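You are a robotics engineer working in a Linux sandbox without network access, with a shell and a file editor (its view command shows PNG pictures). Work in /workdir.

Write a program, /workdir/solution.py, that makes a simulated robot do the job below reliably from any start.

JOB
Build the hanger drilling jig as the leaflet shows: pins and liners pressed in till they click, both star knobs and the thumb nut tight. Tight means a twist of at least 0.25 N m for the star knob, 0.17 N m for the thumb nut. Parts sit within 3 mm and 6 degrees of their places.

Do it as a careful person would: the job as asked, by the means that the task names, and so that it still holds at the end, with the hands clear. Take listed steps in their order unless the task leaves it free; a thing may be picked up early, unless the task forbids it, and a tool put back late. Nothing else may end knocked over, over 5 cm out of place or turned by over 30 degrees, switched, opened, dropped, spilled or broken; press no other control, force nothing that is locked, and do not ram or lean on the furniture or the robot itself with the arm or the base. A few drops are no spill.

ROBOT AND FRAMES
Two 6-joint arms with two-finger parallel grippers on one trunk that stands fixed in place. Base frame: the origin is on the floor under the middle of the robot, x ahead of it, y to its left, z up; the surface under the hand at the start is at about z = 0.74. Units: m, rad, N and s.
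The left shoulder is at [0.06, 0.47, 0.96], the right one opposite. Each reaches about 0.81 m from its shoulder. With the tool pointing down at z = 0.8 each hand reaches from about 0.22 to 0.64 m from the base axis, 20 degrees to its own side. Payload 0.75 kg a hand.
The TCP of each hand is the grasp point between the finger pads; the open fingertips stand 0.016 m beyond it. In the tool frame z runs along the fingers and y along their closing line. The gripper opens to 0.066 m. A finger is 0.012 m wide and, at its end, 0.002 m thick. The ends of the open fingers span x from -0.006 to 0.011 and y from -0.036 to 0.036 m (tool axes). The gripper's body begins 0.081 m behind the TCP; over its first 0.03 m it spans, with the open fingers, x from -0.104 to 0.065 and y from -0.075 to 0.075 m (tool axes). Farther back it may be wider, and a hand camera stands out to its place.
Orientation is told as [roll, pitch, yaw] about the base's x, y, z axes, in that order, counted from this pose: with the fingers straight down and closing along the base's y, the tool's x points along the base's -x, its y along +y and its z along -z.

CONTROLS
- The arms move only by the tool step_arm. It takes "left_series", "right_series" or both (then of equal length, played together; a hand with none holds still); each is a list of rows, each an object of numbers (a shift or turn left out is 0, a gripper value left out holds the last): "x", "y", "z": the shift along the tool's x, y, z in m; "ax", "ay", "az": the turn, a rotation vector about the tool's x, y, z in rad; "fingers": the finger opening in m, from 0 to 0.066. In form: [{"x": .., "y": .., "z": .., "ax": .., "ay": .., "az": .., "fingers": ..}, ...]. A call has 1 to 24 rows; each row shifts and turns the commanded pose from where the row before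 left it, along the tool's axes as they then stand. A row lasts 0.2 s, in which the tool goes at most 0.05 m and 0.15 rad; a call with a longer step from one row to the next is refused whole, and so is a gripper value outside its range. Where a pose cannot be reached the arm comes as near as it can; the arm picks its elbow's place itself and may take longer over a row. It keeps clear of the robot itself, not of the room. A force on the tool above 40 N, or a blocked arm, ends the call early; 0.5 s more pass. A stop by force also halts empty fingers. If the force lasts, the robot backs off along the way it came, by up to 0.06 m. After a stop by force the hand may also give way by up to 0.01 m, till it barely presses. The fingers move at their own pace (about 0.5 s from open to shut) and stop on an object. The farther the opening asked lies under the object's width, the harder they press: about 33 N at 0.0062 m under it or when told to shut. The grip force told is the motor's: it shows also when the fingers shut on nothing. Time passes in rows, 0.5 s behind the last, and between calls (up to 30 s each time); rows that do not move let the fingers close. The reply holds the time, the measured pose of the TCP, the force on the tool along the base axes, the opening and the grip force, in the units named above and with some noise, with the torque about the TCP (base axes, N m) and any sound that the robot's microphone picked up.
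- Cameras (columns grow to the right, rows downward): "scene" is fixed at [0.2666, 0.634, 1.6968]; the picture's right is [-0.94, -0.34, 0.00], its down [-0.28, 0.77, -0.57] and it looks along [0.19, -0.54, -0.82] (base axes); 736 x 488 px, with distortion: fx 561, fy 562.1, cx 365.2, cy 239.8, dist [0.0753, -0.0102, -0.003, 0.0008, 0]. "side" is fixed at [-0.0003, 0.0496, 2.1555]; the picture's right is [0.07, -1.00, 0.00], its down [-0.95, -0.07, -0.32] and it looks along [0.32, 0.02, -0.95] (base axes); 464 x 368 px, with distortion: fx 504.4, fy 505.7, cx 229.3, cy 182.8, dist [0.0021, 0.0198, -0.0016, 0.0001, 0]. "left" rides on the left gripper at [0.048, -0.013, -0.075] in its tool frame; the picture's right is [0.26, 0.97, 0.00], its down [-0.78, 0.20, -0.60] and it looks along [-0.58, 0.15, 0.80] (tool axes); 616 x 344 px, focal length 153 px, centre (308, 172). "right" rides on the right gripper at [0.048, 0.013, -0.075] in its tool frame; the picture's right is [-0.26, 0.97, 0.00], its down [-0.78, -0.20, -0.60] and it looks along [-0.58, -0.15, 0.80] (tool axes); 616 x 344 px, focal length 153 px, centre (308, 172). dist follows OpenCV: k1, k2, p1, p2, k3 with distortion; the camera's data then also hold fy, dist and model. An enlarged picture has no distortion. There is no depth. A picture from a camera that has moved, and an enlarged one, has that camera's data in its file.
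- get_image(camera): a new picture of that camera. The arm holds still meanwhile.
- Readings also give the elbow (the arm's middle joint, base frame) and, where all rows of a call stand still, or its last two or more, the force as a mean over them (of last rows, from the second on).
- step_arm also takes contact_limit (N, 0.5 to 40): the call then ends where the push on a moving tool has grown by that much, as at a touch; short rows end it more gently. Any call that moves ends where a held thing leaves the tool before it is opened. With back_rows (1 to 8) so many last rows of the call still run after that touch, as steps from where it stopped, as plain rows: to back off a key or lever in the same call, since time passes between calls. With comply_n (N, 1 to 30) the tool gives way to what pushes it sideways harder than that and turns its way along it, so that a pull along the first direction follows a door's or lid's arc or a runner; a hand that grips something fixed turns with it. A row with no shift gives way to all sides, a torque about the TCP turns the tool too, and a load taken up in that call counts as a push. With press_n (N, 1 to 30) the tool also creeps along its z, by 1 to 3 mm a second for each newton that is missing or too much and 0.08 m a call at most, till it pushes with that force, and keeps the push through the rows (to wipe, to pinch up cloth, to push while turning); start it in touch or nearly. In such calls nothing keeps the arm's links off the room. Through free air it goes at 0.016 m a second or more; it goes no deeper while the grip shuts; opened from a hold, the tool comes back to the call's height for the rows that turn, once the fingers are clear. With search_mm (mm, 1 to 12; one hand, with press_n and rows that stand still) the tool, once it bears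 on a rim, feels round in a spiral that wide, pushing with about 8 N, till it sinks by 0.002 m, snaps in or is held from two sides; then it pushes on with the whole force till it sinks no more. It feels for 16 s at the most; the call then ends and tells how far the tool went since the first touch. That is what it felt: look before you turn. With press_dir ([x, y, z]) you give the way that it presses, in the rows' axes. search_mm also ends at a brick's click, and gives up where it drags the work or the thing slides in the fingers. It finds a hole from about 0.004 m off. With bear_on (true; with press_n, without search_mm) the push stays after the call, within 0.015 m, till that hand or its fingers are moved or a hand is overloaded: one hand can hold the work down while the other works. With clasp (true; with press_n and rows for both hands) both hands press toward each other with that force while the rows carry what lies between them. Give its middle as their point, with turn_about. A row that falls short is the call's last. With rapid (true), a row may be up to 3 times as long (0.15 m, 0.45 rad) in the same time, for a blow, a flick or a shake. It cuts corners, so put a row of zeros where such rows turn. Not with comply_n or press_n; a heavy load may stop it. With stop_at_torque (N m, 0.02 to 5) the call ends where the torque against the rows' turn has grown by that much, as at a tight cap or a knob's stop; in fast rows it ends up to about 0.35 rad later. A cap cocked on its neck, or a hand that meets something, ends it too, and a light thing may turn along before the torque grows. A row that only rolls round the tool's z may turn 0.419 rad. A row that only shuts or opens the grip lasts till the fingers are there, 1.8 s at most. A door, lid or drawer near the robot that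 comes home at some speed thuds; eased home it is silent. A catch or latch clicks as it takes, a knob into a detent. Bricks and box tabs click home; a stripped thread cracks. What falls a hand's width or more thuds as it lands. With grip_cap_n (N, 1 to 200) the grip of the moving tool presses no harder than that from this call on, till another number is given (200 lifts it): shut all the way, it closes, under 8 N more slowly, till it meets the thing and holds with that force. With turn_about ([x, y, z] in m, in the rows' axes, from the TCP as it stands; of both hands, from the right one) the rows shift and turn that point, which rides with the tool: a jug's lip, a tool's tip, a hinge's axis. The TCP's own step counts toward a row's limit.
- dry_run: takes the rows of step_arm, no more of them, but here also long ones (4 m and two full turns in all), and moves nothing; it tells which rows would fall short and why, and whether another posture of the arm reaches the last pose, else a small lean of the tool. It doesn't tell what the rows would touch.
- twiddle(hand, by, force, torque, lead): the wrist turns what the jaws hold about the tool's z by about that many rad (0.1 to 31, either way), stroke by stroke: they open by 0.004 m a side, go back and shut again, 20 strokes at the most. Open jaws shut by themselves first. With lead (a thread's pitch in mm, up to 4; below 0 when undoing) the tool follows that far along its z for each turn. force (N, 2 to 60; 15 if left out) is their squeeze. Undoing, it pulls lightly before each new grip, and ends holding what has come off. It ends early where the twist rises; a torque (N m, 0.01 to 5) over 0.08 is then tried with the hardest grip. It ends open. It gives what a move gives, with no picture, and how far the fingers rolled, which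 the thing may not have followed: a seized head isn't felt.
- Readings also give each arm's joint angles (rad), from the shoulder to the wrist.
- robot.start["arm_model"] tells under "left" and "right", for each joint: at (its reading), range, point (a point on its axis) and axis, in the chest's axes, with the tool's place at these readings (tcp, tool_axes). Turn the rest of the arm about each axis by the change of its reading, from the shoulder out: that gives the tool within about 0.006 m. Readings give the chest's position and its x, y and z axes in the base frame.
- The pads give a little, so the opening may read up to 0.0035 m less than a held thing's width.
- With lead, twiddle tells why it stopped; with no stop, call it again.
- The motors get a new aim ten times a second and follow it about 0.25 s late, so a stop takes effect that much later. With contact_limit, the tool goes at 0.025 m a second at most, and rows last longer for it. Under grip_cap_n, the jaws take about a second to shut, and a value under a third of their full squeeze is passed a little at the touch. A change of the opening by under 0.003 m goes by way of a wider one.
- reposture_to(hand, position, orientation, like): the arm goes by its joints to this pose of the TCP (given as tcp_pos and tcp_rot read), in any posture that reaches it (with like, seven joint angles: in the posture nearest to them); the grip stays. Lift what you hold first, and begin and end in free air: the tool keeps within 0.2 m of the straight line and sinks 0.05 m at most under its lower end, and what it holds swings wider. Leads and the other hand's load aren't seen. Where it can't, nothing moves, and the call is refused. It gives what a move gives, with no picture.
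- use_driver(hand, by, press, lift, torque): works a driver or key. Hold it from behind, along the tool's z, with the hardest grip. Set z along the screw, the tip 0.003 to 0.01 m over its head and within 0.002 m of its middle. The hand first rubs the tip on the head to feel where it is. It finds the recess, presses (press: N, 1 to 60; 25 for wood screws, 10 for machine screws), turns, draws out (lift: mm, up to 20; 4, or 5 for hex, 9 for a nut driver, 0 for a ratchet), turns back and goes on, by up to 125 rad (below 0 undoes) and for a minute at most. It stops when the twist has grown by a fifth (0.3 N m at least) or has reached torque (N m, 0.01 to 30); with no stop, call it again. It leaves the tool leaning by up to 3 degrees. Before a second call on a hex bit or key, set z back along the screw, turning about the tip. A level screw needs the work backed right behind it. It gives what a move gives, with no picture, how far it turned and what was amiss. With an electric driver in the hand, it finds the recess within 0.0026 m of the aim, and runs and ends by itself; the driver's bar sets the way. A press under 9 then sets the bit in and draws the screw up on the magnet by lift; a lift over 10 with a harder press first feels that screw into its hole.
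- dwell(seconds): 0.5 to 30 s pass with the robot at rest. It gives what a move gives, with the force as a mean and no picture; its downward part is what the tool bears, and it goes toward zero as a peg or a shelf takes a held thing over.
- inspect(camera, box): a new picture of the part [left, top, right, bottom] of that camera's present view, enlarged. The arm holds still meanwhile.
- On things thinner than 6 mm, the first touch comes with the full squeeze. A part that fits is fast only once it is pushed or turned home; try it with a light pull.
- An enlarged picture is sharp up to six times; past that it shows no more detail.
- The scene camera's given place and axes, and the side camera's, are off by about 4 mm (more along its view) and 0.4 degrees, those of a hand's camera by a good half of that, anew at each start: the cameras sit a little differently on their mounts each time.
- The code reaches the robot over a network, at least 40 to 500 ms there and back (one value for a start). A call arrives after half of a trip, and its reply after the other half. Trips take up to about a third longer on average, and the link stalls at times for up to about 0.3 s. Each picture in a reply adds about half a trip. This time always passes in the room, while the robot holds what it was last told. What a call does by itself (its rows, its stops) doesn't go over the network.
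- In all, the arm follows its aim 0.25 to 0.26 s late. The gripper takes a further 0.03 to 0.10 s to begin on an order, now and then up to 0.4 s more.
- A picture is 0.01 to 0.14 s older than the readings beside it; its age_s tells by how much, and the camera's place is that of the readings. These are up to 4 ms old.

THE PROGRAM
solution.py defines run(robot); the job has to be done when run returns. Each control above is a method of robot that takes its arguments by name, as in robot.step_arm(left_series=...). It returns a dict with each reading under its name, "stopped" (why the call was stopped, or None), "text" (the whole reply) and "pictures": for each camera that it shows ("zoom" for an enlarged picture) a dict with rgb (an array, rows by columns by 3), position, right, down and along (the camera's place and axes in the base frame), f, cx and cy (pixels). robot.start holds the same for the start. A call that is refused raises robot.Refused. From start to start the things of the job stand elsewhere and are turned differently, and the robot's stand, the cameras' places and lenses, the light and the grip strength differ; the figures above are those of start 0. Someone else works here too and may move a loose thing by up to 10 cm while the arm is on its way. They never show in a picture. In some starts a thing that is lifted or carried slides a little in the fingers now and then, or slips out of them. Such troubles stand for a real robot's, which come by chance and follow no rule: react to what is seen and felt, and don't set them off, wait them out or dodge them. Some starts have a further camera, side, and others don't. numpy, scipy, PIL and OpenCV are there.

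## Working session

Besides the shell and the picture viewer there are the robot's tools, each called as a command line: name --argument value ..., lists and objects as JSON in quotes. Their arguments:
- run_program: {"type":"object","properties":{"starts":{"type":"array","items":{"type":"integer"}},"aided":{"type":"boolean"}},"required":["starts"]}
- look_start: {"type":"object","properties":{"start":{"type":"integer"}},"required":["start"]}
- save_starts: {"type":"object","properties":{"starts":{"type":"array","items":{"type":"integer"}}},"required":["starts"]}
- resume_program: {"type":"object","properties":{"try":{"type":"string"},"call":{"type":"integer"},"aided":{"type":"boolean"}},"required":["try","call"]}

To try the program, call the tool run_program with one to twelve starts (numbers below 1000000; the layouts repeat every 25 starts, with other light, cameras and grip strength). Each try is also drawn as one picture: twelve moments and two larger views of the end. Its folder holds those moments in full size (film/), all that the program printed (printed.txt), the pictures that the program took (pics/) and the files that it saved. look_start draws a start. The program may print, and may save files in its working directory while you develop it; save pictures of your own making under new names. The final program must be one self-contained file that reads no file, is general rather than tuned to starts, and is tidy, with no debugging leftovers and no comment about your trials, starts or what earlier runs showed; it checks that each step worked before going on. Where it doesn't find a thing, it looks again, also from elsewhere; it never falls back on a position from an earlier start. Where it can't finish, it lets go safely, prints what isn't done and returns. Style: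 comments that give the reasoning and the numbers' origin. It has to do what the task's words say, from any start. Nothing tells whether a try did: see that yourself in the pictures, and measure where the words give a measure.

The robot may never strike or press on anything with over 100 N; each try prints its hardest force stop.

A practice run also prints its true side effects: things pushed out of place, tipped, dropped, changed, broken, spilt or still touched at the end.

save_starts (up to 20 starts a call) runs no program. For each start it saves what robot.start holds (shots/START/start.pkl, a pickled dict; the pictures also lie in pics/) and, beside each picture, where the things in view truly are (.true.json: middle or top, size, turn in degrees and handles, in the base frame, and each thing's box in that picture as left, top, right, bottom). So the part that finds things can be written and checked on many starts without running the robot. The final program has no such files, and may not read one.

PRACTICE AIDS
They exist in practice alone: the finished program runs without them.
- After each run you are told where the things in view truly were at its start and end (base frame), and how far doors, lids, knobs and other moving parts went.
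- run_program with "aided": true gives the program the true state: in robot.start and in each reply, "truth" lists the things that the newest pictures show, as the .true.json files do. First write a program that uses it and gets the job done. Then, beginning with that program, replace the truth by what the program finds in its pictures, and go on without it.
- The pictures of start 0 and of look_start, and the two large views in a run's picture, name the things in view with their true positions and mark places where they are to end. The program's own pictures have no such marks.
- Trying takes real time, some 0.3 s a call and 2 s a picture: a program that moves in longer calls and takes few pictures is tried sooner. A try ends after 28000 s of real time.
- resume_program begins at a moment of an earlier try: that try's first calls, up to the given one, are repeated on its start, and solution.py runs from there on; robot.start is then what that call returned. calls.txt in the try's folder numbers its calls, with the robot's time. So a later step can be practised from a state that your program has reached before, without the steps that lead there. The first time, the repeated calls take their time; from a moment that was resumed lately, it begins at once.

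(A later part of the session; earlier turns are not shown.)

```bash
cd /workdir; cat src/e_arm.py src/i_fit.py
```

```text
# ---------------------------------------------------------------- the arms

# Link lengths and joint limits from robot.start['arm_model']; its third joint is a dummy.
ELBOW, FOREARM, HAND = (0.05955, 0, 0.3), 0.3, 0.1997
UPPER_ARM, STRAIGHT = norm(ELBOW), np.arctan2(ELBOW[0], ELBOW[2])
LIMITS = np.array([[-3.05, -1.81, STRAIGHT, -3.05, -1.83, -3.05], [3.05, 1.22, 3.10, 3.05, 2.19, 3.05]])
STIFFNESS = np.array([43, 265, 227, 10, 37, 10])  # N m a radian, from the forces read in test pushes
FULL_OPENING = 0.066
PAD = np.array([5, 0, 10]) * MM  # the middle of the patch with which a finger holds


def shoulder(side):
    return shift(0.06, 0.47 * side, 0.96)


def forward(side, q):
    """The tool's pose at joint angles q; side is 1 for the left arm and -1 for the right."""
    q = np.moveaxis(q, -1, 0)
    return (shoulder(side) @ turn(Z, -side * q[0]) @ turn(Y, q[1]) @ shift(*ELBOW)
            @ turn(Y, q[2] - np.pi / 2) @ shift(FOREARM) @ turn(X, -side * q[3]) @ turn(Y, q[4])
            @ turn(X, -side * q[5]) @ shift(HAND) @ turn(Y, np.pi / 2))


def backward(side, T, like=None):
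    """Joint angles for T. Beyond reach the elbow is straight.

    Of the wrist's two postures it takes the one nearer to like, or else the one bent downwards
    unless that rolls the forearm almost over.
    """
    x, y, z = np.moveaxis(T[..., :3, 3] - HAND * T[..., :3, 2] - shoulder(side)[:3, 3], -1, 0)
    bend = np.arccos(np.clip((x * x + y * y + z * z - UPPER_ARM ** 2 - FOREARM ** 2) / (2 * UPPER_ARM * FOREARM), -1, 1))
    swing = np.arctan2(y, x)
    raised = np.arctan2(np.hypot(x, y), z) - np.arctan2(FOREARM * np.sin(bend), UPPER_ARM + FOREARM * np.cos(bend))
    M = turn(Y, np.pi / 2 - raised - bend) @ turn(Z, -swing) @ T @ turn(Y, -np.pi / 2)
    roll, pitch = -side * np.arctan2(M[..., 1, 0], -M[..., 2, 0]), np.arccos(M[..., 0, 0].clip(-1, 1))
    twist = -side * np.arctan2(M[..., 0, 1], M[..., 0, 2])
    flip = np.abs(roll) > 2.2 if like is None else np.abs(wrap(roll - like[3])) > np.pi / 2
    return np.stack([-side * swing, raised - STRAIGHT, bend + STRAIGHT, wrap(roll + np.pi * flip),
                     np.where(flip, -pitch, pitch), wrap(twist + np.pi * flip)], -1)


def lever(q):
    """How far out from the shoulder the wrist is."""
    return UPPER_ARM * np.sin(q[..., 1] + STRAIGHT) + FOREARM * np.sin(q[..., 1] + q[..., 2])


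class Mishap(Exception):
    """A step has not gone as planned, and is to be tried anew."""


class Arm:
    # What the readings leave out, and about how large it is: each joint's zero (6), the shoulder's
    # pose relative to the jig (6), the camera's seat on the hand (6) and the links' bending (3).
    DOUBT = np.r_[[0.05] * 6, spread(8, 8, 4, 0.3, 0.35, 0.5), spread(2.5, 2.5, 2.5, 0.25, 0.25, 0.25), [0.01] * 3]

    def __init__(self, robot, name):
        self.robot, self.name, self.side = robot, name, 1 if name == 'left' else -1
        self.errors, self.sightings, self.tone = np.zeros(len(self.DOUBT)), [], None  # tone: the table's, to its camera
        self.clicked, self.part, self.held = False, None, None  # held: the part's pose in the tool's frame
        self.middles, self.centring = [], np.eye(4)
        self.read(robot.start)
        self.command = forward(self.side, self.q)
        self.wide = View(robot.start['pictures'][name])
        self.seat = inv(self.command) @ self.wide.T

    def read(self, reply):
        own = {key[len(self.name) + 1:]: value for key, value in reply.items() if key.startswith(self.name)}
        T = pose(own['tcp_pos'], Rotation.from_euler('xyz', own['tcp_rot']).as_matrix()) @ DOWN
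        self.q = backward(self.side, T, np.delete(own['joint angles'], 2))
        self.opening, self.stopped, self.text = own['width'], reply['stopped'], reply['text']
        # A catch snaps as it takes, and pops if the part comes out again.
        for sound in re.findall('snap|click|pop', ''.join(re.findall('(?m)^heard.*', self.text))):
            self.clicked = sound != 'pop'
        self.force, self.torque = np.array(own['contact_force']), np.array(own['ft_torque'])
        self.reply = reply  #DBG
        CLOCK[0] = reply['time_s']  #DBG

    # -- the calibrated model

    def bending(self, q, errors):
        """Each joint's error: its zero, and a part that grows with the weight on it."""
        load = np.stack([lever(q) - 0.45, np.sin(q[..., 1] + q[..., 2]) - 0.8,
                         np.sin(q[..., 1] + q[..., 2] + q[..., 4]) - 0.4], -1)
        return errors[:6] + load * errors[18:] @ np.eye(6)[[1, 2, 4]]

    def stand(self, errors):
        return nudge(shoulder(self.side), errors[6:12]) @ inv(shoulder(self.side))

    def model(self, q, errors):
        return self.stand(errors) @ forward(self.side, q + self.bending(q, errors))

    def joints(self, T, like=None):
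        """The angles that the arm reads when the tool truly is at T."""
        q = backward(self.side, inv(self.stand(self.errors)) @ T @ inv(self.centring), like)
        return q - self.bending(q - self.errors[:6], self.errors)

    def hand_at(self, q):
        return self.model(q, self.errors) @ self.centring

    @property
    def hand(self):
        return self.hand_at(self.q)

    @property
    def mount(self):
        return inv(self.centring) @ nudge(self.seat, self.errors[12:18])

    def calibrate(self, view, known, fit):
        """Adds a sighting of a thing whose pose is known, and refits the model to all sightings."""
        # However sharp the picture, the model itself is good to 0.3 mm and 0.1 degrees only.
        doubt = inv(fit.weight) + np.diag(spread(0.3, 0.3, 0.3, 0.1, 0.1, 0.1) ** 2)
        self.sightings.append((view.q, inv(view.T) @ fit.T, known, inv(np.linalg.cholesky(doubt))))
        q, seen, true, whiten = map(np.array, zip(*self.sightings))

        def misfit(scaled):
            errors = scaled * self.DOUBT
            T = self.model(q, errors) @ nudge(self.seat, errors[12:18]) @ seen
            turned = Rotation.from_matrix((T @ inv(true))[:, :3, :3]).as_rotvec()
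            return np.r_[(whiten @ np.c_[(T - true)[:, :3, 3], turned][..., None]).ravel(), scaled]

        result = least_squares(misfit, self.errors / self.DOUBT, loss='soft_l1', f_scale=3)
        self.errors = result.x * self.DOUBT
        self.misfit = misfit(result.x)[:-len(self.DOUBT)].reshape(-1, 6)  #DBG

    def centre(self, aside):
        """Takes note that the middle between the fingers was seen that far aside.

        The calibration places the camera well, but leaves the fingers up to 2 mm in doubt.
        """
        self.middles.append(self.centring[Y, 3] + aside)
        self.centring = shift(y=np.median(self.middles))

    # -- the hand camera

    def rest(self):
        """The arm creeps on after a move, and a picture is older than the pose that comes with it."""
        self.read(self.robot.dwell(seconds=0.5))

    def look(self, point, radius):
        """An enlarged picture of what lies within radius of the point."""
        self.rest()
        self.wide.T = self.hand @ self.mount
        return self.view(self.wide.pixel(point + radius * np.vstack([np.eye(3), -np.eye(3)])))

    def view(self, pixels):
        view = enlarge(self.robot, self.name, self.wide.size, pixels)
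        view.q = backward(self.side, view.T @ inv(self.seat), self.q)
        view.T = self.hand_at(view.q) @ self.mount
        view.blockers = [(finger_shapes(self.opening), inv(self.mount))]
        return view

    # -- moving

    def aim(self, q, heading, push=(0, 0, 0)):
        """The command that brings the joints to q, each coming along its heading, and there exerts push (N).

        Measured in free air: each joint comes to rest sag below its command, and friction stops it
        a further band short of that.
        """
        sag = np.array([0, 0.041 * lever(q), 0.011, -0.001, 0.001, 0])
        band = np.array([0.004, 0.0265 * lever(q) + 0.001, 0.010, 0.003, 0.003, 0.006])
        pads = apply(forward(self.side, q + 1e-5 * np.eye(7, 6)), PAD[None])[:, 0]
        torques = (pads[:6] - pads[6]) / 1e-5 @ np.add(push, [0, 0, self.part.kind.weight if self.part else 0])
        return q - sag + band * np.clip(heading / [0.0005, 0.001, 0.001, 0.002, 0.002, 0.004], -1, 1) + torques / STIFFNESS

    def swing(self, q, extra=0, high=False):
        """Goes by the joints to q. A long swing may overshoot, so with high it aims as if from below."""
        aim = self.aim(q, np.where([0, high, 0, 0, 0, 0], -1, q - self.q)) + extra
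        was = self.q  #DBG
        T = forward(self.side, aim)
        rpy = Rotation.from_matrix((T @ DOWN)[:3, :3]).as_euler('xyz')
        try:
            self.read(self.robot.reposture_to(hand=self.name, position=T[:3, 3].tolist(), orientation=rpy.tolist(),
                                              like=np.insert(aim, 2, 0).tolist()))
        except self.robot.Refused as refusal:
            if np.abs(q - self.q).max() < 0.6:
                raise Mishap(f'the {self.name} arm refused a move ({refusal})') from refusal
            say('  halved')  #DBG
            # It will not turn a held thing by about half a circle in one go.
            self.swing((self.q + q) / 2, high=True)
            return self.swing(q, extra, high)
        self.command = None if self.stopped else T
        note('swing', arm=self.name, was=was, want=q, aim=aim, got=self.q, force=self.force, torque=self.torque)  #DBG
        tell(self)  #DBG
        self.check()

    def check(self, touch_is_fine=False):
        if self.part and (self.opening < 2.5 * MM or 'left the tool' in (self.stopped or '')):
            part, self.part = self.part, None
            part.T, part.lost = self.hand @ self.held, True
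            raise Mishap(f'the {part.kind.name} slipped out')
        if self.stopped and not (touch_is_fine and ('as much as was asked' in self.stopped or 'torque' in self.stopped)):
            raise Mishap(f'the {self.name} arm was stopped ({self.stopped})')

    def rows(self, aims, opening=None, rapid=False):
        """Rows for step_arm through these commands, within its limits of 0.05 m and 0.15 rad a row."""
        if self.command is None:
            self.swing(self.q)
        rows = []
        for aim in aims:
            start, step = self.command, gap(forward(self.side, aim), self.command)
            n = int(max(norm(step[:3]) / 0.045, norm(step[3:]) / 0.145) / (3 if rapid else 1)) + 1
            for k in range(n):
                T = nudge(start, step * (k + 1) / n)
                row = dict(zip(('x', 'y', 'z', 'ax', 'ay', 'az'), gap(inv(self.command) @ T, np.eye(4)).tolist()))
                rows.append(row if opening is None else {**row, 'fingers': float(opening)})
                self.command = T
        return rows

    def play(self, rows, **options):
        for k in range(0, len(rows), 24):
            self.read(self.robot.step_arm(**{self.name + '_series': rows[k:k + 24]}, **options))
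            tell(self)  #DBG
            if self.stopped or 'out of reach' in self.text:
                self.command = None
                break
        self.check('contact_limit' in options or 'stop_at_torque' in options)

    def aims(self, poses, was, push=(0, 0, 0)):
        aims = []
        for T in poses:
            q = self.joints(T, was)
            aims.append(self.aim(q, q - was, push))
            was = q
        return aims

    def line(self, T, pace):
        """The commands for going straight to T, by pace a row."""
        start, step = self.hand, gap(T, self.hand)
        n = int(max(norm(step[:3]) / pace, norm(step[3:]) / 0.12)) + 1
        return self.aims([nudge(start, step * (k + 1) / n) for k in range(n)], self.q)

    def glide(self, T, pace=12 * MM, opening=None, **options):
        self.play(self.rows(self.line(T, pace), opening), **options)

    def lower(self, T):
        """Goes slowly down to T; tells whether nothing stopped it. Friction alone reads up to 15 N."""
        self.glide(T, 5 * MM, contact_limit=22)
        return not self.stopped

    def settle(self, T, within=MM, tries=3):
        """Corrects the pose till the pads, or the held part's foot, are that near sideways; height matters less.

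        Every move ends with a scatter of about 0.7 mm, so much less than a millimetre is not to be had.
        """
        q, extra, before = self.joints(T, self.q), 0, 0
        point = self.held if self.part else pose(PAD)
        for _ in range(tries):
            off = gap(T @ point, self.hand @ point)
            if norm(off[:2]) < within and abs(off[2]) < 1.5 * within and norm(off[3:]) < 20 * within:
                break
            # A joint that stays short on the same side needs more than the usual push.
            short = q - self.q
            extra, before = np.where(short * before > 0, extra + short / 2, 0), short
            self.swing(q, extra)
        note('settle', tries=_, off=gap(T, self.hand))  #DBG

    def grip(self, opening, **options):
        self.play([{'fingers': float(opening)}], **options)

    def off(self, goal):
        """How far the held part is from the goal."""
        return gap(self.hand @ self.held, goal)

    def tool(self, goal, height=0):
        """The tool's pose that has the held part that high over the goal."""
        return shift(z=height) @ goal @ inv(self.held)


def enlarge(robot, camera, size, pixels):
    """The least enlargement, six times at most, of a camera's picture that holds these pixels."""
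    low, high = pixels.min(0).clip(0, size), pixels.max(0).clip(0, size)
    span = size * max(((high - low) / size).max(), 1 / 6)
    corner = np.clip((low + high - span) / 2, 0, size - span)
    box = np.rint(np.r_[corner, corner + span]).astype(int).tolist()
    return View(robot.inspect(camera=camera, box=box)['pictures']['zoom'])
#DBG{

CLOCK, LOG, BEGAN = [0], [], time.time()
np.set_printoptions(precision=1, suppress=True, linewidth=200)
SAID = []
def say(*words): SAID.append(' '.join(map(str, ('%6.1f' % CLOCK[0], *words))))
def tell(arm):
    lines = [l for l in arm.text.splitlines() if not l.startswith(('left_', 'right_', 'chest', 'time_s', 'left joints', 'right joints', 'stops so far', 'stopped in'))]
    if lines or arm.stopped: say('   >>', arm.stopped, lines)
def note(tag, **data): LOG.append(dict(tag=tag, t=CLOCK[0], **data))
def mmdeg(g): return np.r_[g[:3] / MM, g[3:] / DEG]
def pack(view):
    return dict(jpg=cv2.imencode('.jpg', view.rgb, [cv2.IMWRITE_JPEG_QUALITY, 97, cv2.IMWRITE_JPEG_SAMPLING_FACTOR, cv2.IMWRITE_JPEG_SAMPLING_FACTOR_444])[1], T=view.T, f=view.f, centre=view.centre, q=getattr(view, 'q', None),
                blockers=[([(m.planes) for m, _ in s.members] if isinstance(s, Group) else None, T) for s, T in view.blockers])
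def unpack(d):
    v = View(dict(rgb=cv2.imdecode(d['jpg'], 1), f=d['f'], cx=d['centre'][0] + .5, cy=d['centre'][1] + .5, position=d['T'][:3, 3], right=d['T'][:3, 0], down=d['T'][:3, 1], along=d['T'][:3, 2]))
    v.q = d['q']
    for planes, T in d['blockers']:
        if planes is None: continue
        members = []
        for p in planes:
            c = Convex.__new__(Convex); c.planes = p; members.append((c, np.eye(4)))
        v.blockers.append((Group(members), T))
    return v
def dump(): pickle.dump(LOG, open('log.pkl', 'wb')); open('say.txt', 'w').write('\n'.join(SAID) + '\n'); print('sim', round(CLOCK[0]), 'real', round(time.time() - BEGAN))
#DBG}
#DBG{
def show(arm, goal, tag=''):
    say('   ', tag, mmdeg(arm.off(goal)), 'F', arm.force, 'M', arm.torque * 10, 'w %.1f' % (arm.opening / MM))
#DBG}


# ---------------------------------------------------------------- putting the held part in

def next_guess(misses):
    """Where a hole most likely is, given the offsets at which the part has stood on its rim.

    It is mostly within 1 mm of where it is thought to be, and takes the part from about 1.2 mm off.
    """
    steps = np.arange(-4, 4.1, 0.25) * MM
    offsets = grid(steps, steps)
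    belief = sum(share * np.exp(-(offsets ** 2).sum(-1) / (2 * sigma ** 2)) / sigma ** 2
                 for share, sigma in ((0.7, 0.9 * MM), (0.3, 2 * MM)))
    for miss in misses:
        belief *= 1 - 0.7 * np.exp(-(norm(offsets - miss, axis=-1) / (1.3 * MM)) ** 4)
    return offsets.reshape(-1, 2)[gaussian_filter(belief, 3).argmax()]


def enter(arm, goal, depth, misses):
    """Pecks at the hole or the stud till the part goes on; tells whether it did.

    The arm is too soft to slide a part along a rim, so it lifts between tries.
    """
    for _ in range(4):
        guess = shift(*next_guess(misses)) @ goal
        arm.glide(arm.tool(guess, depth + 3 * MM), 6 * MM)
        arm.settle(arm.tool(guess, depth + 3 * MM), MM, 3)
        above = arm.off(goal)
        arm.glide(arm.tool(guess, depth - 8 * MM), 2.4 * MM)
        show(arm, goal, 'peck %s from %s' % (next_guess(misses) / MM, above[:3] / MM))  #DBG
        # On the rim the hand reads up to 2 mm too low; a pin meets its catch after about 4 mm.
        if arm.off(goal)[2] < depth - (2.6 if arm.part.kind is PIN else 4) * MM:
            return True
        if len(misses) < 6: truly(arm, arm.part.kind, goal, 1)  #DBG
        misses += [above[:2], (above + arm.off(goal))[:2] / 2]
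    return False


def jiggle(arm, goal, strength):
    """Bears down lightly while pushing and twisting the part to and fro: once in its pocket, it stays."""
    aims = []
    for a in np.linspace(0, 2 * np.pi, 17)[1:]:
        q = arm.joints(arm.tool(nudge(goal, spread(0, 0, 0, 0, 0, 1.5 * strength * np.sin(3 * a)))), arm.q)
        aims.append(arm.aim(q, 0 * q, (3 * strength * np.sin(2 * a), 1.5 * strength * np.sin(a), -4)))
    arm.play(arm.rows(aims))
    show(arm, goal, 'jiggled')  #DBG


def wriggle(arm, goal, height):
    """Comes down past a snag at that height, pushing the part round in a circle with 4 N and twisting it."""
    arm.glide(arm.tool(goal, height + 3 * MM), 4 * MM)
    heading = arm.joints(arm.tool(goal), arm.q) - arm.joints(arm.tool(goal, 10 * MM), arm.q)
    aims = []
    for a, sunk in np.linspace((0, -MM), (2 * np.pi, 5 * MM), 17)[1:]:
        q = arm.joints(arm.tool(nudge(goal, spread(0, 0, 0, 0, 0, np.sin(3 * a))), height - sunk), arm.q)
        aims.append(arm.aim(q, heading, (4 * np.sin(2 * a), 4 * np.cos(2 * a), 0)))
    arm.play(arm.rows(aims + [arm.aim(q, heading)] * 2))
    show(arm, goal, 'wriggled')  #DBG


def press(arm, tool, forces):
    """Pushes down towards the tool's pose with each force (N) in turn, till the part clicks."""
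    q = arm.joints(tool, arm.q)
    heading = q - arm.joints(shift(z=10 * MM) @ tool, q)
    for force in forces:
        if not arm.clicked:
            arm.play(arm.rows([arm.aim(q, heading, (0, 0, -force))] * 2))
            say('    F%d' % force, mmdeg(gap(arm.hand, tool)), 'F', arm.force, 'M', arm.torque * 10)  #DBG


def drive_home(arm, goal, depth, strength):
    """Brings a part that has entered down to its seat; tells whether it may be let go."""
    kind = arm.part.kind
    # The base's studs have a shoulder where their thread ends, 17.5 mm from the top.
    snag = depth - 17.5 * MM if kind in (RISER, PLATE) else 0
    for _ in range(3):
        if snag:
            wriggle(arm, goal, snag)
        arm.lower(arm.tool(goal, -1.5 * MM))
        show(arm, goal, 'down')  #DBG
        snag = arm.off(goal)[2]
        # A pin that stays higher has not entered, but swivelled between the pads.
        if snag < 7 * MM or kind is PIN:
            break
    if snag > 7 * MM:
        return False
    if kind in PRESSED:
        # The catch gives at 12 to 15 N; at about 18 N the part would slide in the pads.
        press(arm, arm.tool(goal), (9, 13, 16))
        return arm.off(goal)[2] < 7 * MM
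    # The pockets of the risers and the keeper are 2.6 mm deep: too little to tell by the readings.
    if kind in (RISER, KEEPER) or kind is STRIP and snag > MM:
        jiggle(arm, goal, strength)
    if arm.off(goal)[2] > 2 * MM:
        jiggle(arm, goal, 1.4 * strength)
    return arm.off(goal)[2] < 3.5 * MM


TAMPING = {PIN: 3 * MM, LINER: 18 * MM}  # the fingertips stand on a pin's middle, and on both sides of a liner's bore


def tamping(arm, part, relief):
    """The least cost of standing the fingertips on a pin or a liner, and the tool's pose for it."""
    top = apply(part.T, 2 * part.kind.middle)
    tools = np.array([pose(top) @ leaning(yaw * DEG, lean * DEG) @ shift(-10.5 * MM * (lean > 0), 0, -16 * MM)
                      for yaw in range(0, 360, 15) for lean in range(-40, 50, 5)])
    cost = hand_cost(arm, shift(z=-4 * MM) @ tools, np.full(len(tools), TAMPING[part.kind] - SLACK), relief, 30 * MM)
    return cost.min(), tools[cost.argmin()]


def tamp(arm, kind, tool):
    """Pushes a pin or a liner that stands in its hole home with the fingertips."""
    arm.play([{'fingers': TAMPING[kind]}] + arm.rows(arm.line(shift(z=3 * MM) @ tool, 8 * MM)))
    arm.settle(shift(z=3 * MM) @ tool)
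    arm.glide(shift(z=-2 * MM) @ tool, 2 * MM)
    press(arm, shift(z=-4 * MM) @ tool, (9, 14, 19, 24))
    arm.play(arm.rows([arm.aim(arm.q, 0 * arm.q)] * 2 + arm.line(shift(z=40 * MM) @ tool, 12 * MM)))


WRIST_FRICTION = 0.16  # N m; turning a free part reads 0.08 to 0.2


def about(T, point, angle):
    """T turned about the upright through the point; an array of angles gives an array of poses."""
    return pose(point) @ turn(Z, angle) @ pose(-point) @ T


def turning_room(arm, kind, tool, point, relief):
    """The least and the greatest angle by which the open hand can turn about the upright through the point."""
    angles = np.arange(-8, 9) * STROKE / 4
    fine = hand_cost(arm, about(tool, point, angles), np.full(17, kind.grips[0][1] * MM + 3 * MM), relief, 0) < 14
    return [sign * STROKE / 4 * np.argmin(np.r_[side, False]) for sign, side in ((-1, fine[7::-1]), (1, fine[9:]))]


def arc(arm, tool, point, angle, step, push=(0, 0, 0)):
    """Rows that swing the hand round the upright through the point, to that angle from the tool's pose."""
    now = gap(arm.hand, tool)[5]
    # The last rows are shorter, or the arm would overshoot upwards by a centimetre.
    shares = np.cumsum([1] * int(abs(angle - now) / step) + [0.65, 0.35])
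    angles = now + (angle - now) * shares / shares[-1]
    return arm.rows(arm.aims(about(tool, point, angles), arm.q, push), rapid=step > 0.15)


def start_thread(arm, goal, depth, room):
    """Sets the part on its stud and turns it; a light pull tells whether the thread has taken it."""
    arm.glide(arm.tool(goal, depth + 3 * MM), 6 * MM)
    arm.settle(arm.tool(goal, depth + 3 * MM), 0.8 * MM, 4)
    arm.glide(arm.tool(goal, depth - 2 * MM), 2 * MM)
    show(arm, goal, 'set')  #DBG
    arm.play(arc(arm, arm.tool(goal, depth), goal[:3, 3], room[0], 0.13, (0, 0, -2)))
    show(arm, goal, 'turned')  #DBG
    low = arm.hand
    arm.glide(shift(z=5 * MM) @ low, 2 * MM)
    show(arm, goal, 'pulled')  #DBG
    return arm.hand[2, 3] - low[2, 3] < 2 * MM


def twist(arm, tool, point, end, wanted):
    """Turns on by 4 degrees at a time and reads the twist at rest; gives the most that was read."""
    most = 0
    for angle in np.arange(gap(arm.hand, tool)[5], end - 10 * DEG, -4 * DEG)[1:9]:
        arm.play(arm.rows(arm.aims(about(tool, point, np.array([angle + 2 * DEG, angle])), arm.q)))
        most = max(most, arm.torque[2] - WRIST_FRICTION)
        say('    twist', mmdeg(gap(arm.hand, about(tool, point, angle))), 'M', arm.torque * 10, 'w %.1f' % (arm.opening / MM))  #DBG
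        if most > wanted:
            break
    return most


def run_down(arm, kind, tool, point, rise, room):
    """Screws down a part that is still rise over its seat; tells whether it ended tight.

    tool is the grip on the seated part. The base is too far off for the fingers to stand upright
    over the studs, so instead of twiddling, the whole hand swings round the stud, leaning.
    """
    pitch, tight, squeeze = SCREWED[kind]
    width, (end, start) = kind.grips[0][1] * MM, room
    tool = shift(*(point - apply(tool, PAD))[:2]) @ tool
    trim, angle = 0, gap(arm.hand, tool)[5]
    while rise > -3 * pitch:
        grip = shift(z=max(rise, 0) + trim) @ tool
        # Fast strokes would stop late, so they end well before the seat and grip lightly.
        fast = rise > pitch * (1 + min(start - end, 3 * STROKE) / (2 * np.pi))
        # Going back by whole tenths of a turn, the pads meet a lobe and a hollow of the star knob
        # again. Anywhere else their squeeze alone would twist it by up to 0.6 N m.
        begin = angle + min(start - angle + 5 * DEG, (3 if fast else 2) * STROKE + DEG) // (STROKE / 2) * STROKE / 2
        arm.play([{'fingers': width + 13 * MM}] + arc(arm, grip, point, begin, 0.4)
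                 + [{'fingers': width - squeeze if fast else 0.0}], rapid=True)
        say('    back', mmdeg(gap(arm.hand, about(grip, point, begin))), 'F', arm.force, 'M', arm.torque * 10, 'w %.1f' % (arm.opening / MM), 'trim %.1f' % (trim / MM))  #DBG
        if abs(arm.opening - width) > 4 * MM:
            return False
        sunk = grip[2, 3] - arm.hand[2, 3]
        arm.play(arc(arm, grip, point, end, 0.4 if fast else 0.12), rapid=bool(fast), stop_at_torque=tight)
        say('    fore', mmdeg(gap(arm.hand, about(grip, point, gap(arm.hand, tool)[5]))), 'F', arm.force, 'M', arm.torque * 10, 'w %.1f' % (arm.opening / MM), 'turned %d rise %.1f' % ((begin - gap(arm.hand, tool)[5]) / DEG, rise / MM))  #DBG
        trim = np.clip((trim + sunk) / 2, -4 * MM, 6 * MM)
        if arm.stopped and fast and kind is KNOB:
            return False
        # A stop also comes of a push from the side, and the hand falls back after it: the twist has to be measured.
        if arm.stopped or not fast and arm.torque[2] > WRIST_FRICTION + tight / 2:
            if fast:
                arm.grip(0)
            most = twist(arm, grip, point, end, 1.6 * tight)
            truly(arm, kind, tool, 1)  #DBG
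            if most > 1.2 * tight:
                return True
        angle = gap(arm.hand, tool)[5]
        rise -= pitch * max(begin - angle, STROKE / 4) / (2 * np.pi)
    return False
```

```bash
cd /workdir; cat dev/x13.py dev/x11.py dev/fake.py dev/state.py dev/build.py; cat dev/t_id.py dev/t_loc.py dev/h.py
```

```text
class Dropper(Job):
    def __init__(self, robot):
        super().__init__(robot); self.rng = np.random.default_rng(int(robot.start['left_tcp_pos'][0] * 1e6) + int(robot.start['pictures']['scene']['rgb'].sum())); self.budget = {}; self.focus = None
    def all_truth(self, kind):
        r = self.robot.get_image(camera='scene')
        return [t for t in r['truth'] if NAMES.get(t['name']) is kind]
    def install(self, arm, place):
        if self.budget.get(place.kind, 0) <= 0:
            return super().install(arm, place)
        self.budget[place.kind] -= 1
        part, rng = arm.part, self.rng
        start, goal = arm.hand[:3, 3], self.goal(place)[:3, 3]
        point = start + rng.uniform(0.55, 1.0) * (goal - start) + rng.normal(0, 0.012, 3)
        if rng.random() < 0.4: point = self.fixtures[0].T[:3, 3] + rng.uniform(-1, 1, 3) * [0.05, 0.09, 0]
        point[2] = TABLE
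        T = pose(point) @ leaning(bearing(arm, point) + rng.uniform(-.4, .4), rng.uniform(5, 40) * DEG)
        rel = self.relief()
        T = within_reach(arm, shift(z=max(0.03, rng.uniform(0.015, 0.04) - rel.headroom(apply(T, bulk(arm, 0.066)), 24))) @ T, 0.56)
        T = shift(z=max(0, 0.015 - rel.headroom(apply(T, bulk(arm, 0.066)), 24))) @ T
        travel(arm, arm.joints(T), rel)
        part.T, part.lost, arm.part = arm.hand @ arm.held, True, None
        arm.grip(min(arm.opening + 0.012, 0.066)); arm.rest(); arm.rest()
        say('DROP', part.kind.name, np.rint(part.middle * 1e3))
        self.dropped = part.kind
        raise Mishap('dropped')
    def recover(self):
        kind, self.dropped = getattr(self, 'dropped', None), None
        before = list(self.parts)
        try: super().recover()
        finally:
            if kind:
                new = [p for p in self.parts if p not in before]; self.focus = new[0] if new else None
                th = self.all_truth(kind); note('dropped', kind=kind.name, truth=th)
                say('LANDED', kind.name, [(t['centre'], t['tilt']) for t in th], 'found', [(np.rint(p.middle * 1e3), round(np.degrees(np.arccos(p.T[2, 2].clip(-1, 1))))) for p in new])
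    def again(self):
        kind = self.step[0].kind
        part = self.focus if self.focus in self.parts and self.focus.kind is kind else min(self.loose(kind), key=lambda p: -p.T[2, 3])
        found = self.next_move(part, self.step[0])
        if not found: raise Stuck('no way for ' + kind.name)
        if found[2] and self.budget[kind] <= 0:
            if part.skin[:, 2].min() < TABLE + 3 * MM: return False
            found = self.next_move(part, None)
            if not found: raise Stuck('no way aside for ' + kind.name)
        self.focus = part
        self.carry(*found); return True
    def build(self):
        self.persist(self.make_way)
        late = [STEPS[k] for k in self.rng.permutation([5, 6, 7, 8, 9])]
        for self.step in STEPS[:5] + late:
            kind = self.step[0].kind
            self.budget[kind] = 2 if self.step in late else int(self.rng.random() < (0.35 if kind in LARGE else 0.7))
            if CLOCK[0] > 2700: break
            try: self.persist(self.again if self.step in late else self.work)
            except Stuck as e:
                say('STUCK', e); print('STUCK', e)
                if kind in (RISER, PLATE): return
                self.parts = [p for p in self.parts if not p.lost]
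                for k in KINDS:
                    for _ in range(self.missing(k)): self.parts.append(Part(k, shift(0.9, -0.7, TABLE)))
                if self.out.part: self.recover()
Job = Dropper
def truly(arm, kind, goal, fresh=False):
    if fresh and arm.robot.start.get('truth'): arm.robot.get_image(camera=arm.name)
    th = [t for t in arm.robot.last.get('truth', []) if NAMES.get(t['name']) is kind]
    if th:
        t = min(th, key=lambda t: norm(np.array(t['centre']) - goal[:3, 3])); say('   truth', t['centre'], t['yaw'], t['tilt'])
class Spy:
    def __init__(self, robot): self.robot, self.start, self.Refused, self.last, self.n = robot, robot.start, robot.Refused, {}, 0
    def __getattr__(self, name):
        def call(**kw):
            self.n += 1
            r = getattr(self.robot, name)(**kw)
            if r.get('truth'): self.last = r; note('truth', things=r['truth'])
            return r
        return call
_run = run
def run(robot):
    try: _run(Spy(robot))
    finally: dump()
NAMES = {'stop pin': PIN, 'thick washer': WASHER, 'brass liner': LINER, 'drill bushing': BUSHING, 'thumb nut': NUT,
         'star knob': KNOB, 'keeper bar': KEEPER, 'riser block': RISER, 'backing strip': STRIP, 'guide plate': PLATE}
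def true_pose(t, yaw=None):
    k = NAMES[t['name']]
    yaw = t['yaw'] + 90 * (k.ways == 2) - 90 * (k.ways == 5) if yaw is None else yaw
    return pose(t['centre']) @ turn(Z, yaw * DEG) @ turn(Y, t['tilt'] * DEG) @ shift(*-k.middle)
from off import *
ALL={k.name:k for k in KINDS+[RACK]}
def restore(run,t):
    """the job as it stood at time t of a run, from its log"""
    L=pickle.load(open('/workdir/runs/%s/log.pkl'%run,'rb'))
    r=types.SimpleNamespace(start=start(0)); r.start.setdefault('stopped',None); r.start.setdefault('text','')
    job=Job(r); S=[e for e in L if e['tag']=='survey']; V=[]
    for arm,s in zip(job.arms,S):
        arm.errors=s['errors']; far=[unpack(d) for d in s['views']]; arm.tone=table_tone(far)
        V+=[paint(v,arm.tone) for v in [unpack(d) for d in s['cal']]+far]
    base=Part(BASE,S[0]['base']); job.fixtures.append(base); job.explained.add(base.skin); job.overview=Volume(V)
    for e in [e for e in L if e['tag']=='admit'][:17]: job.admit(Part(ALL[e['kind']],e['T']))
    things={}
    off=sum(e['errors'][6:9] for e in S)/2*[1,1,0]
    for e in L:
        if e['t']>t: break
        if e['tag']=='pick' :
            p=min((p for p in job.parts if p.kind.name==e['kind'] and not p.place),key=lambda p:norm(p.T[:3,3]-e['T'][:3,3])); p.T=e['T']; last=p
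        if e['tag']=='check':
            last.T=e['T']; last.place=min((pl for pl in PLACES if pl.kind is last.kind),key=lambda pl:norm(job.goal(pl)[:3,3]-e['T'][:3,3])); last.home=True
    return job,L,last,off
import sys,glob,re
def text(extra=(),debug=True,upto='z'):
    s=''.join(open(f).read() for f in sorted(glob.glob('/workdir/src/[a-y]_*.py')) if f.split('/')[-1][0]<=upto)
    s+=''.join('\n'+open(f).read() for f in extra)
    if not debug:
        s=re.sub(r'(?ms)^[ ]*#DBG\{\n.*?^[ ]*#DBG\}\n','',s)
        s=''.join(l for l in s.splitlines(True) if '#DBG' not in l)
    return s
if __name__=='__main__':
    a=sys.argv[1:]
    s=text([x for x in a if x!='final'],'final' not in a)
    compile(s,'solution.py','exec'); open('/workdir/solution.py','w').write(s); print(len(s.splitlines()),'lines')
from h import *
run,t0,t1=sys.argv[1],float(sys.argv[2]),float(sys.argv[3])
L=load(run); ims=[]
for n in L:
    if n['tag']=='identify' and t0<=n['t']<=t1:
        s,name,T=max(n['rivals'],key=lambda r:r[0]); k=[x for x in KINDS if x.name==name][0]
        ims+=[draw(unpack(v),k.shape,T)[:,110:-110] for v in n['views']]
sheet(ims[:9],3,'a')
from state import *
run,t=sys.argv[1],float(sys.argv[2])
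job,L,last,off=restore(run,t)
e=[e for e in L if e['tag']=='local' and e['t']>=t][0]
views=[unpack(d) for d in e['views']]
job.parts.remove(last)
ims=[]
for v in views:
    im=v.rgb.copy()
    for p in job.fixtures+job.parts:
        for uv in v.outline(p.kind.shape,p.T,job.around(p.middle,p))[1]: im[int(uv[1]),int(uv[0])]=(255,255,0)
    ims.append(im)
sheet(ims,2,'a')
import sys; sys.path.insert(0,'/workdir/dev')
from util import truth,start,load,pic,sheet,ortho
import build,glob,os,json
exec(compile(build.text(),'SRC','exec'))
np.set_printoptions(precision=2,suppress=True,linewidth=200)
def draw(view,shape,T,others=(),img=None,col=(255,0,255),k=1):
    img=cv2.resize(view.rgb,None,fx=k,fy=k,interpolation=cv2.INTER_CUBIC) if img is None else img
    for u,v in (view.outline(shape,T,others)[1]+.5)*k-.5:
        img[int(round(v)),int(round(u))]=col
        if k>1: img[int(round(v))+1,int(round(u))]=col; img[int(round(v)),int(round(u))+1]=col
    return img
def mmdeg(g): return np.r_[g[:3]/MM,g[3:]/DEG]
```

```bash
cd /workdir; cp -r src src_bak3; for s in 263 264 265 266 268 269; do echo "=== $s"; grep -E "DROP|LANDED|STUCK|MISHAP" runs/038_start$s/say.txt | cut -c1-230 | awk 'BEGIN{p=""}{k=$2 $3 $4 $5 $6 $7; if(k!=p) print; p=k}' | head -60; done
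```

```text
=== 263
 333.9 DROP backing strip [535.   4. 866.]
 333.9 MISHAP dropped
 358.9 LANDED backing strip [([0.649, 0.008, 0.746], 0)] found [(array([655.,  11., 746.]), 1)]
 358.9 STUCK no way was found to bring the backing strip to its place
 487.1 DROP guide plate [468. -24. 886.]
 487.1 MISHAP dropped
 538.2 LANDED guide plate [([0.447, -0.023, 0.776], 0)] found [(array([452., -20., 776.]), 0)]
 622.0 DROP washer [424.  46. 812.]
 622.0 MISHAP dropped
 661.3 LANDED washer [([0.318, -0.381, 0.744], 0), ([0.42, 0.041, 0.744], 0)] found [(array([426.,  44., 744.]), 0)]
 742.2 DROP thumb nut [504. -33. 888.]
 742.2 MISHAP dropped
 767.1 LANDED thumb nut [([0.497, -0.038, 0.825], 0)] found [(array([502., -35., 825.]), 0)]
 791.0 DROP thumb nut [472. -72. 867.]
 791.0 MISHAP dropped
1132.3 LANDED thumb nut [([0.377, -0.14, 0.752], 90)] found []
1132.3 STUCK not found: thumb nut
1152.5 DROP star knob [ 558. -144.  868.]
1152.5 MISHAP dropped
1881.6 LANDED star knob [([0.565, -0.183, 0.76], 90), ([0.365, -0.236, 0.754], 0)] found []
1881.6 STUCK not found: star knob
1903.2 DROP bushing [445. -63. 869.]
1903.2 MISHAP dropped
1933.6 LANDED bushing [([0.386, 0.073, 0.758], 0), ([0.378, -0.115, 0.758], 180)] found [(array([ 383., -111.,  759.]), 180)]
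2002.2 DROP bushing [520.  -2. 902.]
2002.2 MISHAP dropped
2036.0 LANDED bushing [([0.386, 0.073, 0.758], 0), ([0.536, -0.019, 0.832], 105)] found [(array([559., -42., 781.]), 1)]
2036.0 STUCK no way for bushing
2067.6 DROP keeper bar [512.   2. 898.]
2067.6 MISHAP dropped
2097.6 LANDED keeper bar [([0.518, 0.02, 0.827], 0)] found [(array([523.,  22., 827.]), 0)]
2126.3 DROP keeper bar [528. -34. 875.]
2126.3 MISHAP dropped
2163.3 LANDED keeper bar [([0.509, -0.042, 0.838], 51)] found [(array([564., -17., 798.]), 179)]
2163.3 STUCK no way for keeper bar
2180.9 MISHAP the liner is not where it was
2225.1 MISHAP the fingers missed the liner
2273.4 DROP liner [456. -46. 892.]
2273.4 MISHAP dropped
2679.0 LANDED liner [([0.173, 0.064, 0.056], 180), ([0.474, -0.366, 0.75], 0)] found [(array([546., -74., 771.]), 83)]
2679.0 STUCK no way for liner
=== 264
 237.2 DROP stop pin [559. 204. 868.]
 237.2 MISHAP dropped
 268.9 LANDED stop pin [([0.634, 0.382, 0.748], 90), ([0.575, -0.242, 0.76], 0)] found [(array([642., 383., 748.]), 90)]
 397.7 DROP backing strip [511. 187. 881.]
 397.7 MISHAP dropped
 431.4 LANDED backing strip [([0.51, 0.179, 0.764], 0)] found [(array([516., 181., 764.]), 0)]
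 431.4 STUCK no way was found to bring the backing strip to its place
 452.2 MISHAP the riser slipped out
 633.2 MISHAP the riser would not go in
4087.0 STUCK too many tries
=== 265
 498.1 MISHAP the riser is not where it was
 697.6 DROP guide plate [458.  74. 903.]
 697.6 MISHAP dropped
 755.4 LANDED guide plate [([0.445, 0.118, 0.772], 8)] found [(array([445., 116., 771.]), 8)]
 891.5 MISHAP the guide plate would not go in
1254.4 DROP washer [513.  57. 877.]
1254.4 MISHAP dropped
1607.7 LANDED washer [([0.256, 0.138, 0.752], 90), ([0.423, -0.35, 0.744], 0)] found [(array([255., 136., 753.]), 90)]
1711.1 DROP keeper bar [ 457. -120.  834.]
1711.1 MISHAP dropped
1749.2 LANDED keeper bar [([0.398, -0.08, 0.751], 180)] found [(array([397., -81., 751.]), 179)]
3385.7 STUCK too many tries
=== 266
 261.1 DROP stop pin [536.  20. 869.]
 261.1 MISHAP dropped
 311.5 LANDED stop pin [([0.579, -0.245, 0.76], 0), ([0.519, 0.047, 0.759], 107)] found [(array([513.,  42., 759.]), 107)]
 484.8 DROP riser [502. 172. 890.]
 484.8 MISHAP dropped
 513.5 LANDED riser [([0.323, 0.273, 0.753], 90), ([0.399, 0.009, 0.764], 0)] found [(array([320., 271., 754.]), 91)]
 567.5 MISHAP the riser slipped out
 733.5 DROP washer [465. 152. 875.]
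 733.5 MISHAP dropped
 767.3 LANDED washer [([0.468, 0.155, 0.762], 0), ([0.398, -0.069, 0.744], 0)] found [(array([463., 151., 762.]), 0)]
 852.1 DROP thumb nut [489.  55. 868.]
 852.1 MISHAP dropped
 881.6 LANDED thumb nut [([0.49, 0.062, 0.825], 0)] found [(array([484.,  58., 826.]), 0)]
 905.7 DROP thumb nut [465.  71. 872.]
 905.7 MISHAP dropped
 934.5 LANDED thumb nut [([0.469, 0.075, 0.825], 0)] found [(array([463.,  71., 825.]), 0)]
 986.3 DROP liner [406.  -5. 852.]
 986.3 MISHAP dropped
1016.6 LANDED liner [([0.347, -0.001, 0.75], 0), ([0.387, -0.05, 0.75], 180)] found [(array([380., -53., 750.]), 180)]
1075.2 DROP liner [428. -12. 842.]
1075.2 MISHAP dropped
1105.0 LANDED liner [([0.347, -0.001, 0.75], 0), ([0.313, 0.101, 0.752], 90)] found [(array([307., 100., 753.]), 90)]
1145.9 DROP star knob [520.  29. 900.]
1145.9 MISHAP dropped
1256.8 LANDED star knob [([0.373, -0.202, 0.754], 0), ([0.538, 0.043, 0.831], 60)] found [(array([456.,  63., 778.]), 68)]
1256.8 STUCK no way for star knob
1287.6 DROP bushing [428. -47. 900.]
1287.6 MISHAP dropped
1370.0 LANDED bushing [([0.367, -0.204, 0.758], 180), ([0.488, -0.058, 0.758], 0)] found [(array([546.,  80., 791.]), 66)]
1370.0 STUCK no way for bushing
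1388.6 MISHAP the keeper bar is not where it was
1460.8 DROP keeper bar [439.   3. 854.]
1460.8 MISHAP dropped
1495.3 LANDED keeper bar [([0.449, -0.008, 0.768], 90)] found [(array([443., -12., 767.]), 90)]
1520.3 MISHAP the keeper bar slipped out
1619.8 DROP keeper bar [568.  56. 888.]
1619.8 MISHAP dropped
1653.8 LANDED keeper bar [([0.567, 0.063, 0.827], 0)] found [(array([561.,  58., 827.]), 0)]
=== 268
 311.6 DROP backing strip [475.  80. 838.]
 311.6 MISHAP dropped
 346.2 LANDED backing strip [([0.472, 0.066, 0.764], 0)] found [(array([482.,  59., 763.]), 1)]
 606.6 DROP star knob [414. -37. 886.]
 606.6 MISHAP dropped
 795.2 LANDED star knob [([0.518, -0.299, 0.754], 0), ([0.381, -0.023, 0.756], 60)] found [(array([389., -30., 756.]), 61)]
 823.7 DROP star knob [471. -38. 854.]
 823.7 MISHAP dropped
 857.5 LANDED star knob [([0.518, -0.299, 0.754], 0), ([0.406, -0.074, 0.754], 180)] found [(array([415., -79., 754.]), 180)]
 915.9 DROP bushing [448.  35. 855.]
 915.9 MISHAP dropped
1337.8 LANDED bushing [([0.337, 0.051, 0.758], 0), ([0.123, -0.045, 0.158], 0)] found []
1337.8 STUCK not found: bushing
1366.0 DROP liner [424.  36. 883.]
1366.0 MISHAP dropped
1394.8 LANDED liner [([0.414, 0.043, 0.75], 0), ([0.457, -0.296, 0.75], 0)] found [(array([424.,  37., 750.]), 1)]
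1425.8 DROP liner [511.  20. 872.]
1425.8 MISHAP dropped
1456.7 LANDED liner [([0.508, 0.024, 0.826], 0), ([0.457, -0.296, 0.75], 0)] found [(array([518.,  18., 827.]), 1)]
1512.7 DROP keeper bar [489.  85. 904.]
1512.7 MISHAP dropped
1568.8 LANDED keeper bar [([0.34, 0.101, 0.75], 90)] found [(array([351.,  96., 750.]), 90)]
1592.1 MISHAP the keeper bar slipped out
2946.1 STUCK too many tries
=== 269
 227.2 MISHAP the fingers missed the bushing
 483.3 MISHAP the stop pin would not go in
 787.2 DROP guide plate [448.  71. 905.]
 787.2 MISHAP dropped
 838.9 LANDED guide plate [([0.382, 0.106, 0.769], 7)] found [(array([390., 104., 769.]), 8)]
 947.9 MISHAP the guide plate would not go in
1127.1 DROP washer [516.  89. 872.]
1127.1 MISHAP dropped
1164.7 LANDED washer [([0.329, -0.325, 0.744], 0), ([0.507, 0.089, 0.82], 0)] found [(array([515.,  87., 819.]), 0)]
1259.3 DROP keeper bar [512.  83. 872.]
1259.3 MISHAP dropped
1293.8 LANDED keeper bar [([0.517, 0.074, 0.827], 0)] found [(array([525.,  72., 826.]), 0)]
1320.2 DROP keeper bar [509.  47. 887.]
1320.2 MISHAP dropped
1354.6 LANDED keeper bar [([0.502, 0.049, 0.827], 0)] found [(array([510.,  47., 826.]), 0)]
1414.9 DROP thumb nut [483. -22. 886.]
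1414.9 MISHAP dropped
1449.2 LANDED thumb nut [([0.303, -0.128, 0.749], 180)] found [(array([ 311., -128.,  749.]), 180)]
1476.8 MISHAP the right arm was stopped (stopped (right hand): the arm was blocked (hand on the robot's body); the commanded pose is now the measured one)
1581.0 DROP thumb nut [475. 101. 862.]
1581.0 MISHAP dropped
1613.8 LANDED thumb nut [([0.365, 0.144, 0.749], 180)] found [(array([373., 142., 749.]), 180)]
1680.1 DROP liner [466.  49. 879.]
1680.1 MISHAP dropped
1725.5 LANDED liner [([0.534, -0.292, 0.75], 0), ([0.48, 0.081, 0.77], 77)] found [(array([488.,  80., 769.]), 77)]
1769.1 DROP liner [488.  34. 856.]
1769.1 MISHAP dropped
1826.5 LANDED liner [([0.534, -0.292, 0.75], 0), ([0.478, 0.018, 0.826], 92)] found [(array([486.,  17., 825.]), 92)]
1889.7 DROP bushing [508.  57. 877.]
1889.7 MISHAP dropped
1949.9 LANDED bushing [([0.293, 0.015, 0.758], 0), ([0.456, 0.083, 0.774], 105)] found [(array([464.,  81., 773.]), 105)]
2000.9 MISHAP the bushing is not where it was
2058.2 MISHAP the fingers missed the bushing
2316.1 DROP bushing [518. -64. 883.]
2316.1 MISHAP dropped
2376.1 LANDED bushing [([0.293, 0.015, 0.758], 0), ([0.492, -0.029, 0.774], 105)] found [(array([499., -31., 773.]), 105)]
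2376.1 STUCK no way for bushing
2409.8 DROP star knob [512. -81. 896.]
2409.8 MISHAP dropped
2445.2 LANDED star knob [([0.666, -0.344, 0.754], 0), ([0.42, -0.125, 0.754], 180)] found [(array([ 428., -125.,  754.]), 180)]
2506.8 DROP star knob [468. -82. 894.]
2506.8 MISHAP dropped
2542.2 LANDED star knob [([0.666, -0.344, 0.754], 0), ([0.335, -0.048, 0.759], 90)] found [(array([344., -50., 758.]), 90)]
```

```bash
cd /workdir; awk '$1>=1749 && $1<=1960' runs/038_start265/say.txt | cut -c1-200 | head -60; echo; awk '$1>=1568 && $1<=1760' runs/038_start268/say.txt | cut -c1-200 | head -60
```

```text
1749.2 identify er bar [397. -82. 750.] er bar -1.0:0.82 er bar 1.0:0.60
1749.2 LANDED keeper bar [([0.398, -0.08, 0.751], 180)] found [(array([397., -81., 751.]), 179)]
1749.2 MOVE keeper bar right cost 66.2 [380. -45. 761.]
1763.9 pick keeper bar right lean -5 q [ 0.9  0.8  1.2 -0.1  1.1 -0.9] seen [-0.1  0.1 -0.1 -0.  -0.  -0. ] 0.81
1770.2   gripped 19.4 33.4 off [ 0.5  0.4 -1.3  0.1 -0.1  0. ]
1771.7   place cost 0.0
1778.1   centring [1.3 1.3 1.1]
1778.1   held [-0.4 -0.2  0.6 -0.2  0.6  0.8] 0.74 169 or [-0.4 -0.3  0.8 -0.2  0.5  0.8] 0.73 opening 19.4
1781.1     laid [-0.3 -0.1 -0.3  0.1 -0.1 -0. ] F [-5.6 -8.4  7.1] M [1.1 1.6 0.2] w 19.4
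1783.5 MOVE keeper bar left cost 54.9 [335.  71. 750.]
1792.9 pick keeper bar left lean 45 q [ 0.8  0.8  1.5  1.1  0.6 -1.5] seen [-0.4 -0.2 -0.6 -0.1 -0.   0.8] 0.88
1800.3   gripped 39.3 33.4 off [-0.5  0.5 -1.8  0.2 -0.2 -0.2]
1802.0   place cost 2.2
1809.6   centring [-0.8 -1.  -0.9]
1809.6   held [ 2.2  0.1 -2.   0.5  0.6  0.3] 0.85 139 or [ 2.3  0.1 -2.2  0.6  0.6  0.4] 0.86 opening 39.3
1812.6     laid [ 2.6 -0.9  0.5 -0.2 -0.6  0.2] F [-7.   7.5  4.8] M [ 0.6  1.3 -0.5] w 39.3
1815.1 MOVE keeper bar left cost 33.8 [328.  70. 745.]
1824.3 pick keeper bar left lean -10 q [ 1.   0.7  1.5 -0.2  1.  -1.4] seen [-0.6  0.7 -0.  -0.   0.1  0. ] 0.82
1834.3   gripped 39.3 33.1 off [ 1.9 -1.6  3.9 -0.4 -0.2 -0.3]
1835.9   place cost 4.0
1842.5   centring [-1.  -0.9 -0.7]
1842.5   held [ 0.2 -0.  -0.7 -0.2 -0.2  1.5] 0.94 88 or [ -6.6  -0.1   6.8  -0.3 -17.1   1.4] 0.96 opening 39.3
1845.4     laid [ 2.8 -1.3  0.3 -0.2 -0.5  0.4] F [-5.   5.3  3.4] M [-1.3  0.4 -0.7] w 39.3
1883.6 identify er bar [324.  56. 750.] er bar -0.0:0.79 er bar 1.0:0.47
1883.6 MOVE keeper bar left cost 33.7 [328.  70. 745.]
1894.2 pick keeper bar left lean -10 q [ 1.1  0.7  1.3 -0.2  1.2 -0.9] seen [-0.   0.4 -0.1 -0.   0.  -0.1] 0.76
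1904.2   gripped 39.2 33.3 off [ 1.4 -1.4  3.8 -0.7 -0.4 -0. ]
1905.9   place cost 4.0
1912.5   centring [-0.9 -0.7 -1.1]
1912.5   held [ 0.2 -0.1 -0.6  0.1 -0.3 -0.3] 0.95 88 or [ -5.9  -0.    6.2   0.1 -15.2  -0.3] 0.99 opening 39.2
1915.5     laid [ 2.9 -0.5 -0.4 -0.4 -0.6  0.1] F [-3.9  4.7  4.6] M [ 0.6  1.4 -0.8] w 39.2
1954.3 identify er bar [324.  55. 750.] er bar -0.0:0.81 er bar -1.0:0.44
1954.3 MOVE keeper bar left cost 34.0 [328.  70. 745.]

1568.8 identify er bar [358. 100. 761.] er bar -0.0:0.80 er bar 1.0:0.45
1568.8 LANDED keeper bar [([0.34, 0.101, 0.75], 90)] found [(array([351.,  96., 750.]), 90)]
1568.8 MOVE keeper bar left cost 33.4 [334. 112. 745.]
1581.6 pick keeper bar left lean -10 q [ 1.   0.7  1.4 -0.1  1.2 -0.4] seen [ 0.5 -0.  -0.2 -0.  -0.  -0.1] 0.80
1589.7   gripped 39.3 28.6 off [ 1.3 -2.1  4.6 -0.6 -0.5 -0.1]
1591.0   place cost 4.6
1592.1    >> stopped (left hand): the held thing left the tool; the commanded pose is now the measured one ['stopped (left hand): the held thing left the tool; the commanded pose is now the measured o
1592.1 MISHAP the keeper bar slipped out
1623.4 identify er bar [346.  98. 750.] er bar 0.0:0.81 er bar 1.0:0.46
1623.4 MOVE keeper bar left cost 34.1 [334. 112. 745.]
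1635.2 pick keeper bar left lean -5 q [ 1.   0.6  1.5 -0.1  1.1 -0.4] seen [ 0.   0.3 -0.4  0.  -0.   0.1] 0.82
1643.5   gripped 39.3 28.9 off [ 0.7 -1.7  4.  -0.4 -0.3  0.2]
1644.8   place cost 5.5
1650.7   centring [-0.5 -0.4 -0.6]
1650.7   held [-1.7 -0.1 -1.1  0.2  0.   0.3] 0.93 89 or [-10.6  -0.1   9.9   0.  -19.9   0.2] 0.97 opening 39.3
1653.0     laid [ 4.  -2.5 -0.2 -0.4 -0.7  0.1] F [-7.1  3.5  5.2] M [ 0.4 -0.4  1.1] w 39.3
1683.6 identify er bar [331.  97. 750.] er bar -0.0:0.81 er bar -1.0:0.44
1683.6 MOVE keeper bar left cost 33.7 [334. 112. 745.]
1697.2 pick keeper bar left lean -10 q [ 1.   0.6  1.5 -0.2  1.1 -1. ] seen [ 0.6 -0.3  0.   0.  -0.   0. ] 0.74
1705.0   gripped 39.3 28.8 off [ 2.4 -1.5  4.4 -0.5 -0.5 -0.1]
1706.5   place cost 4.6
1712.1   centring [-0.4 -0.6 -0.9]
1712.1   held [ 0.2 -0.2 -0.5  0.3 -0.2 -0.1] 0.94 88 or [ -6.   -0.    6.3   0.1 -16.3  -0.2] 0.99 opening 39.3
1714.3     laid [ 2.4 -0.9 -0.2 -0.2 -0.2  0.2] F [-6.   4.2  6.6] M [0.9 0.  0.2] w 39.3
1746.0 identify er bar [335. 106. 750.] er bar 0.0:0.81 er bar 1.0:0.45
1746.0 MOVE keeper bar left cost 35.3 [334. 112. 745.]
1759.3 pick keeper bar left lean -5 q [ 1.   0.6  1.6 -0.2  1.  -1.3] seen [ 0.3 -0.2 -0.1 -0.   0.   0. ] 0.81
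```

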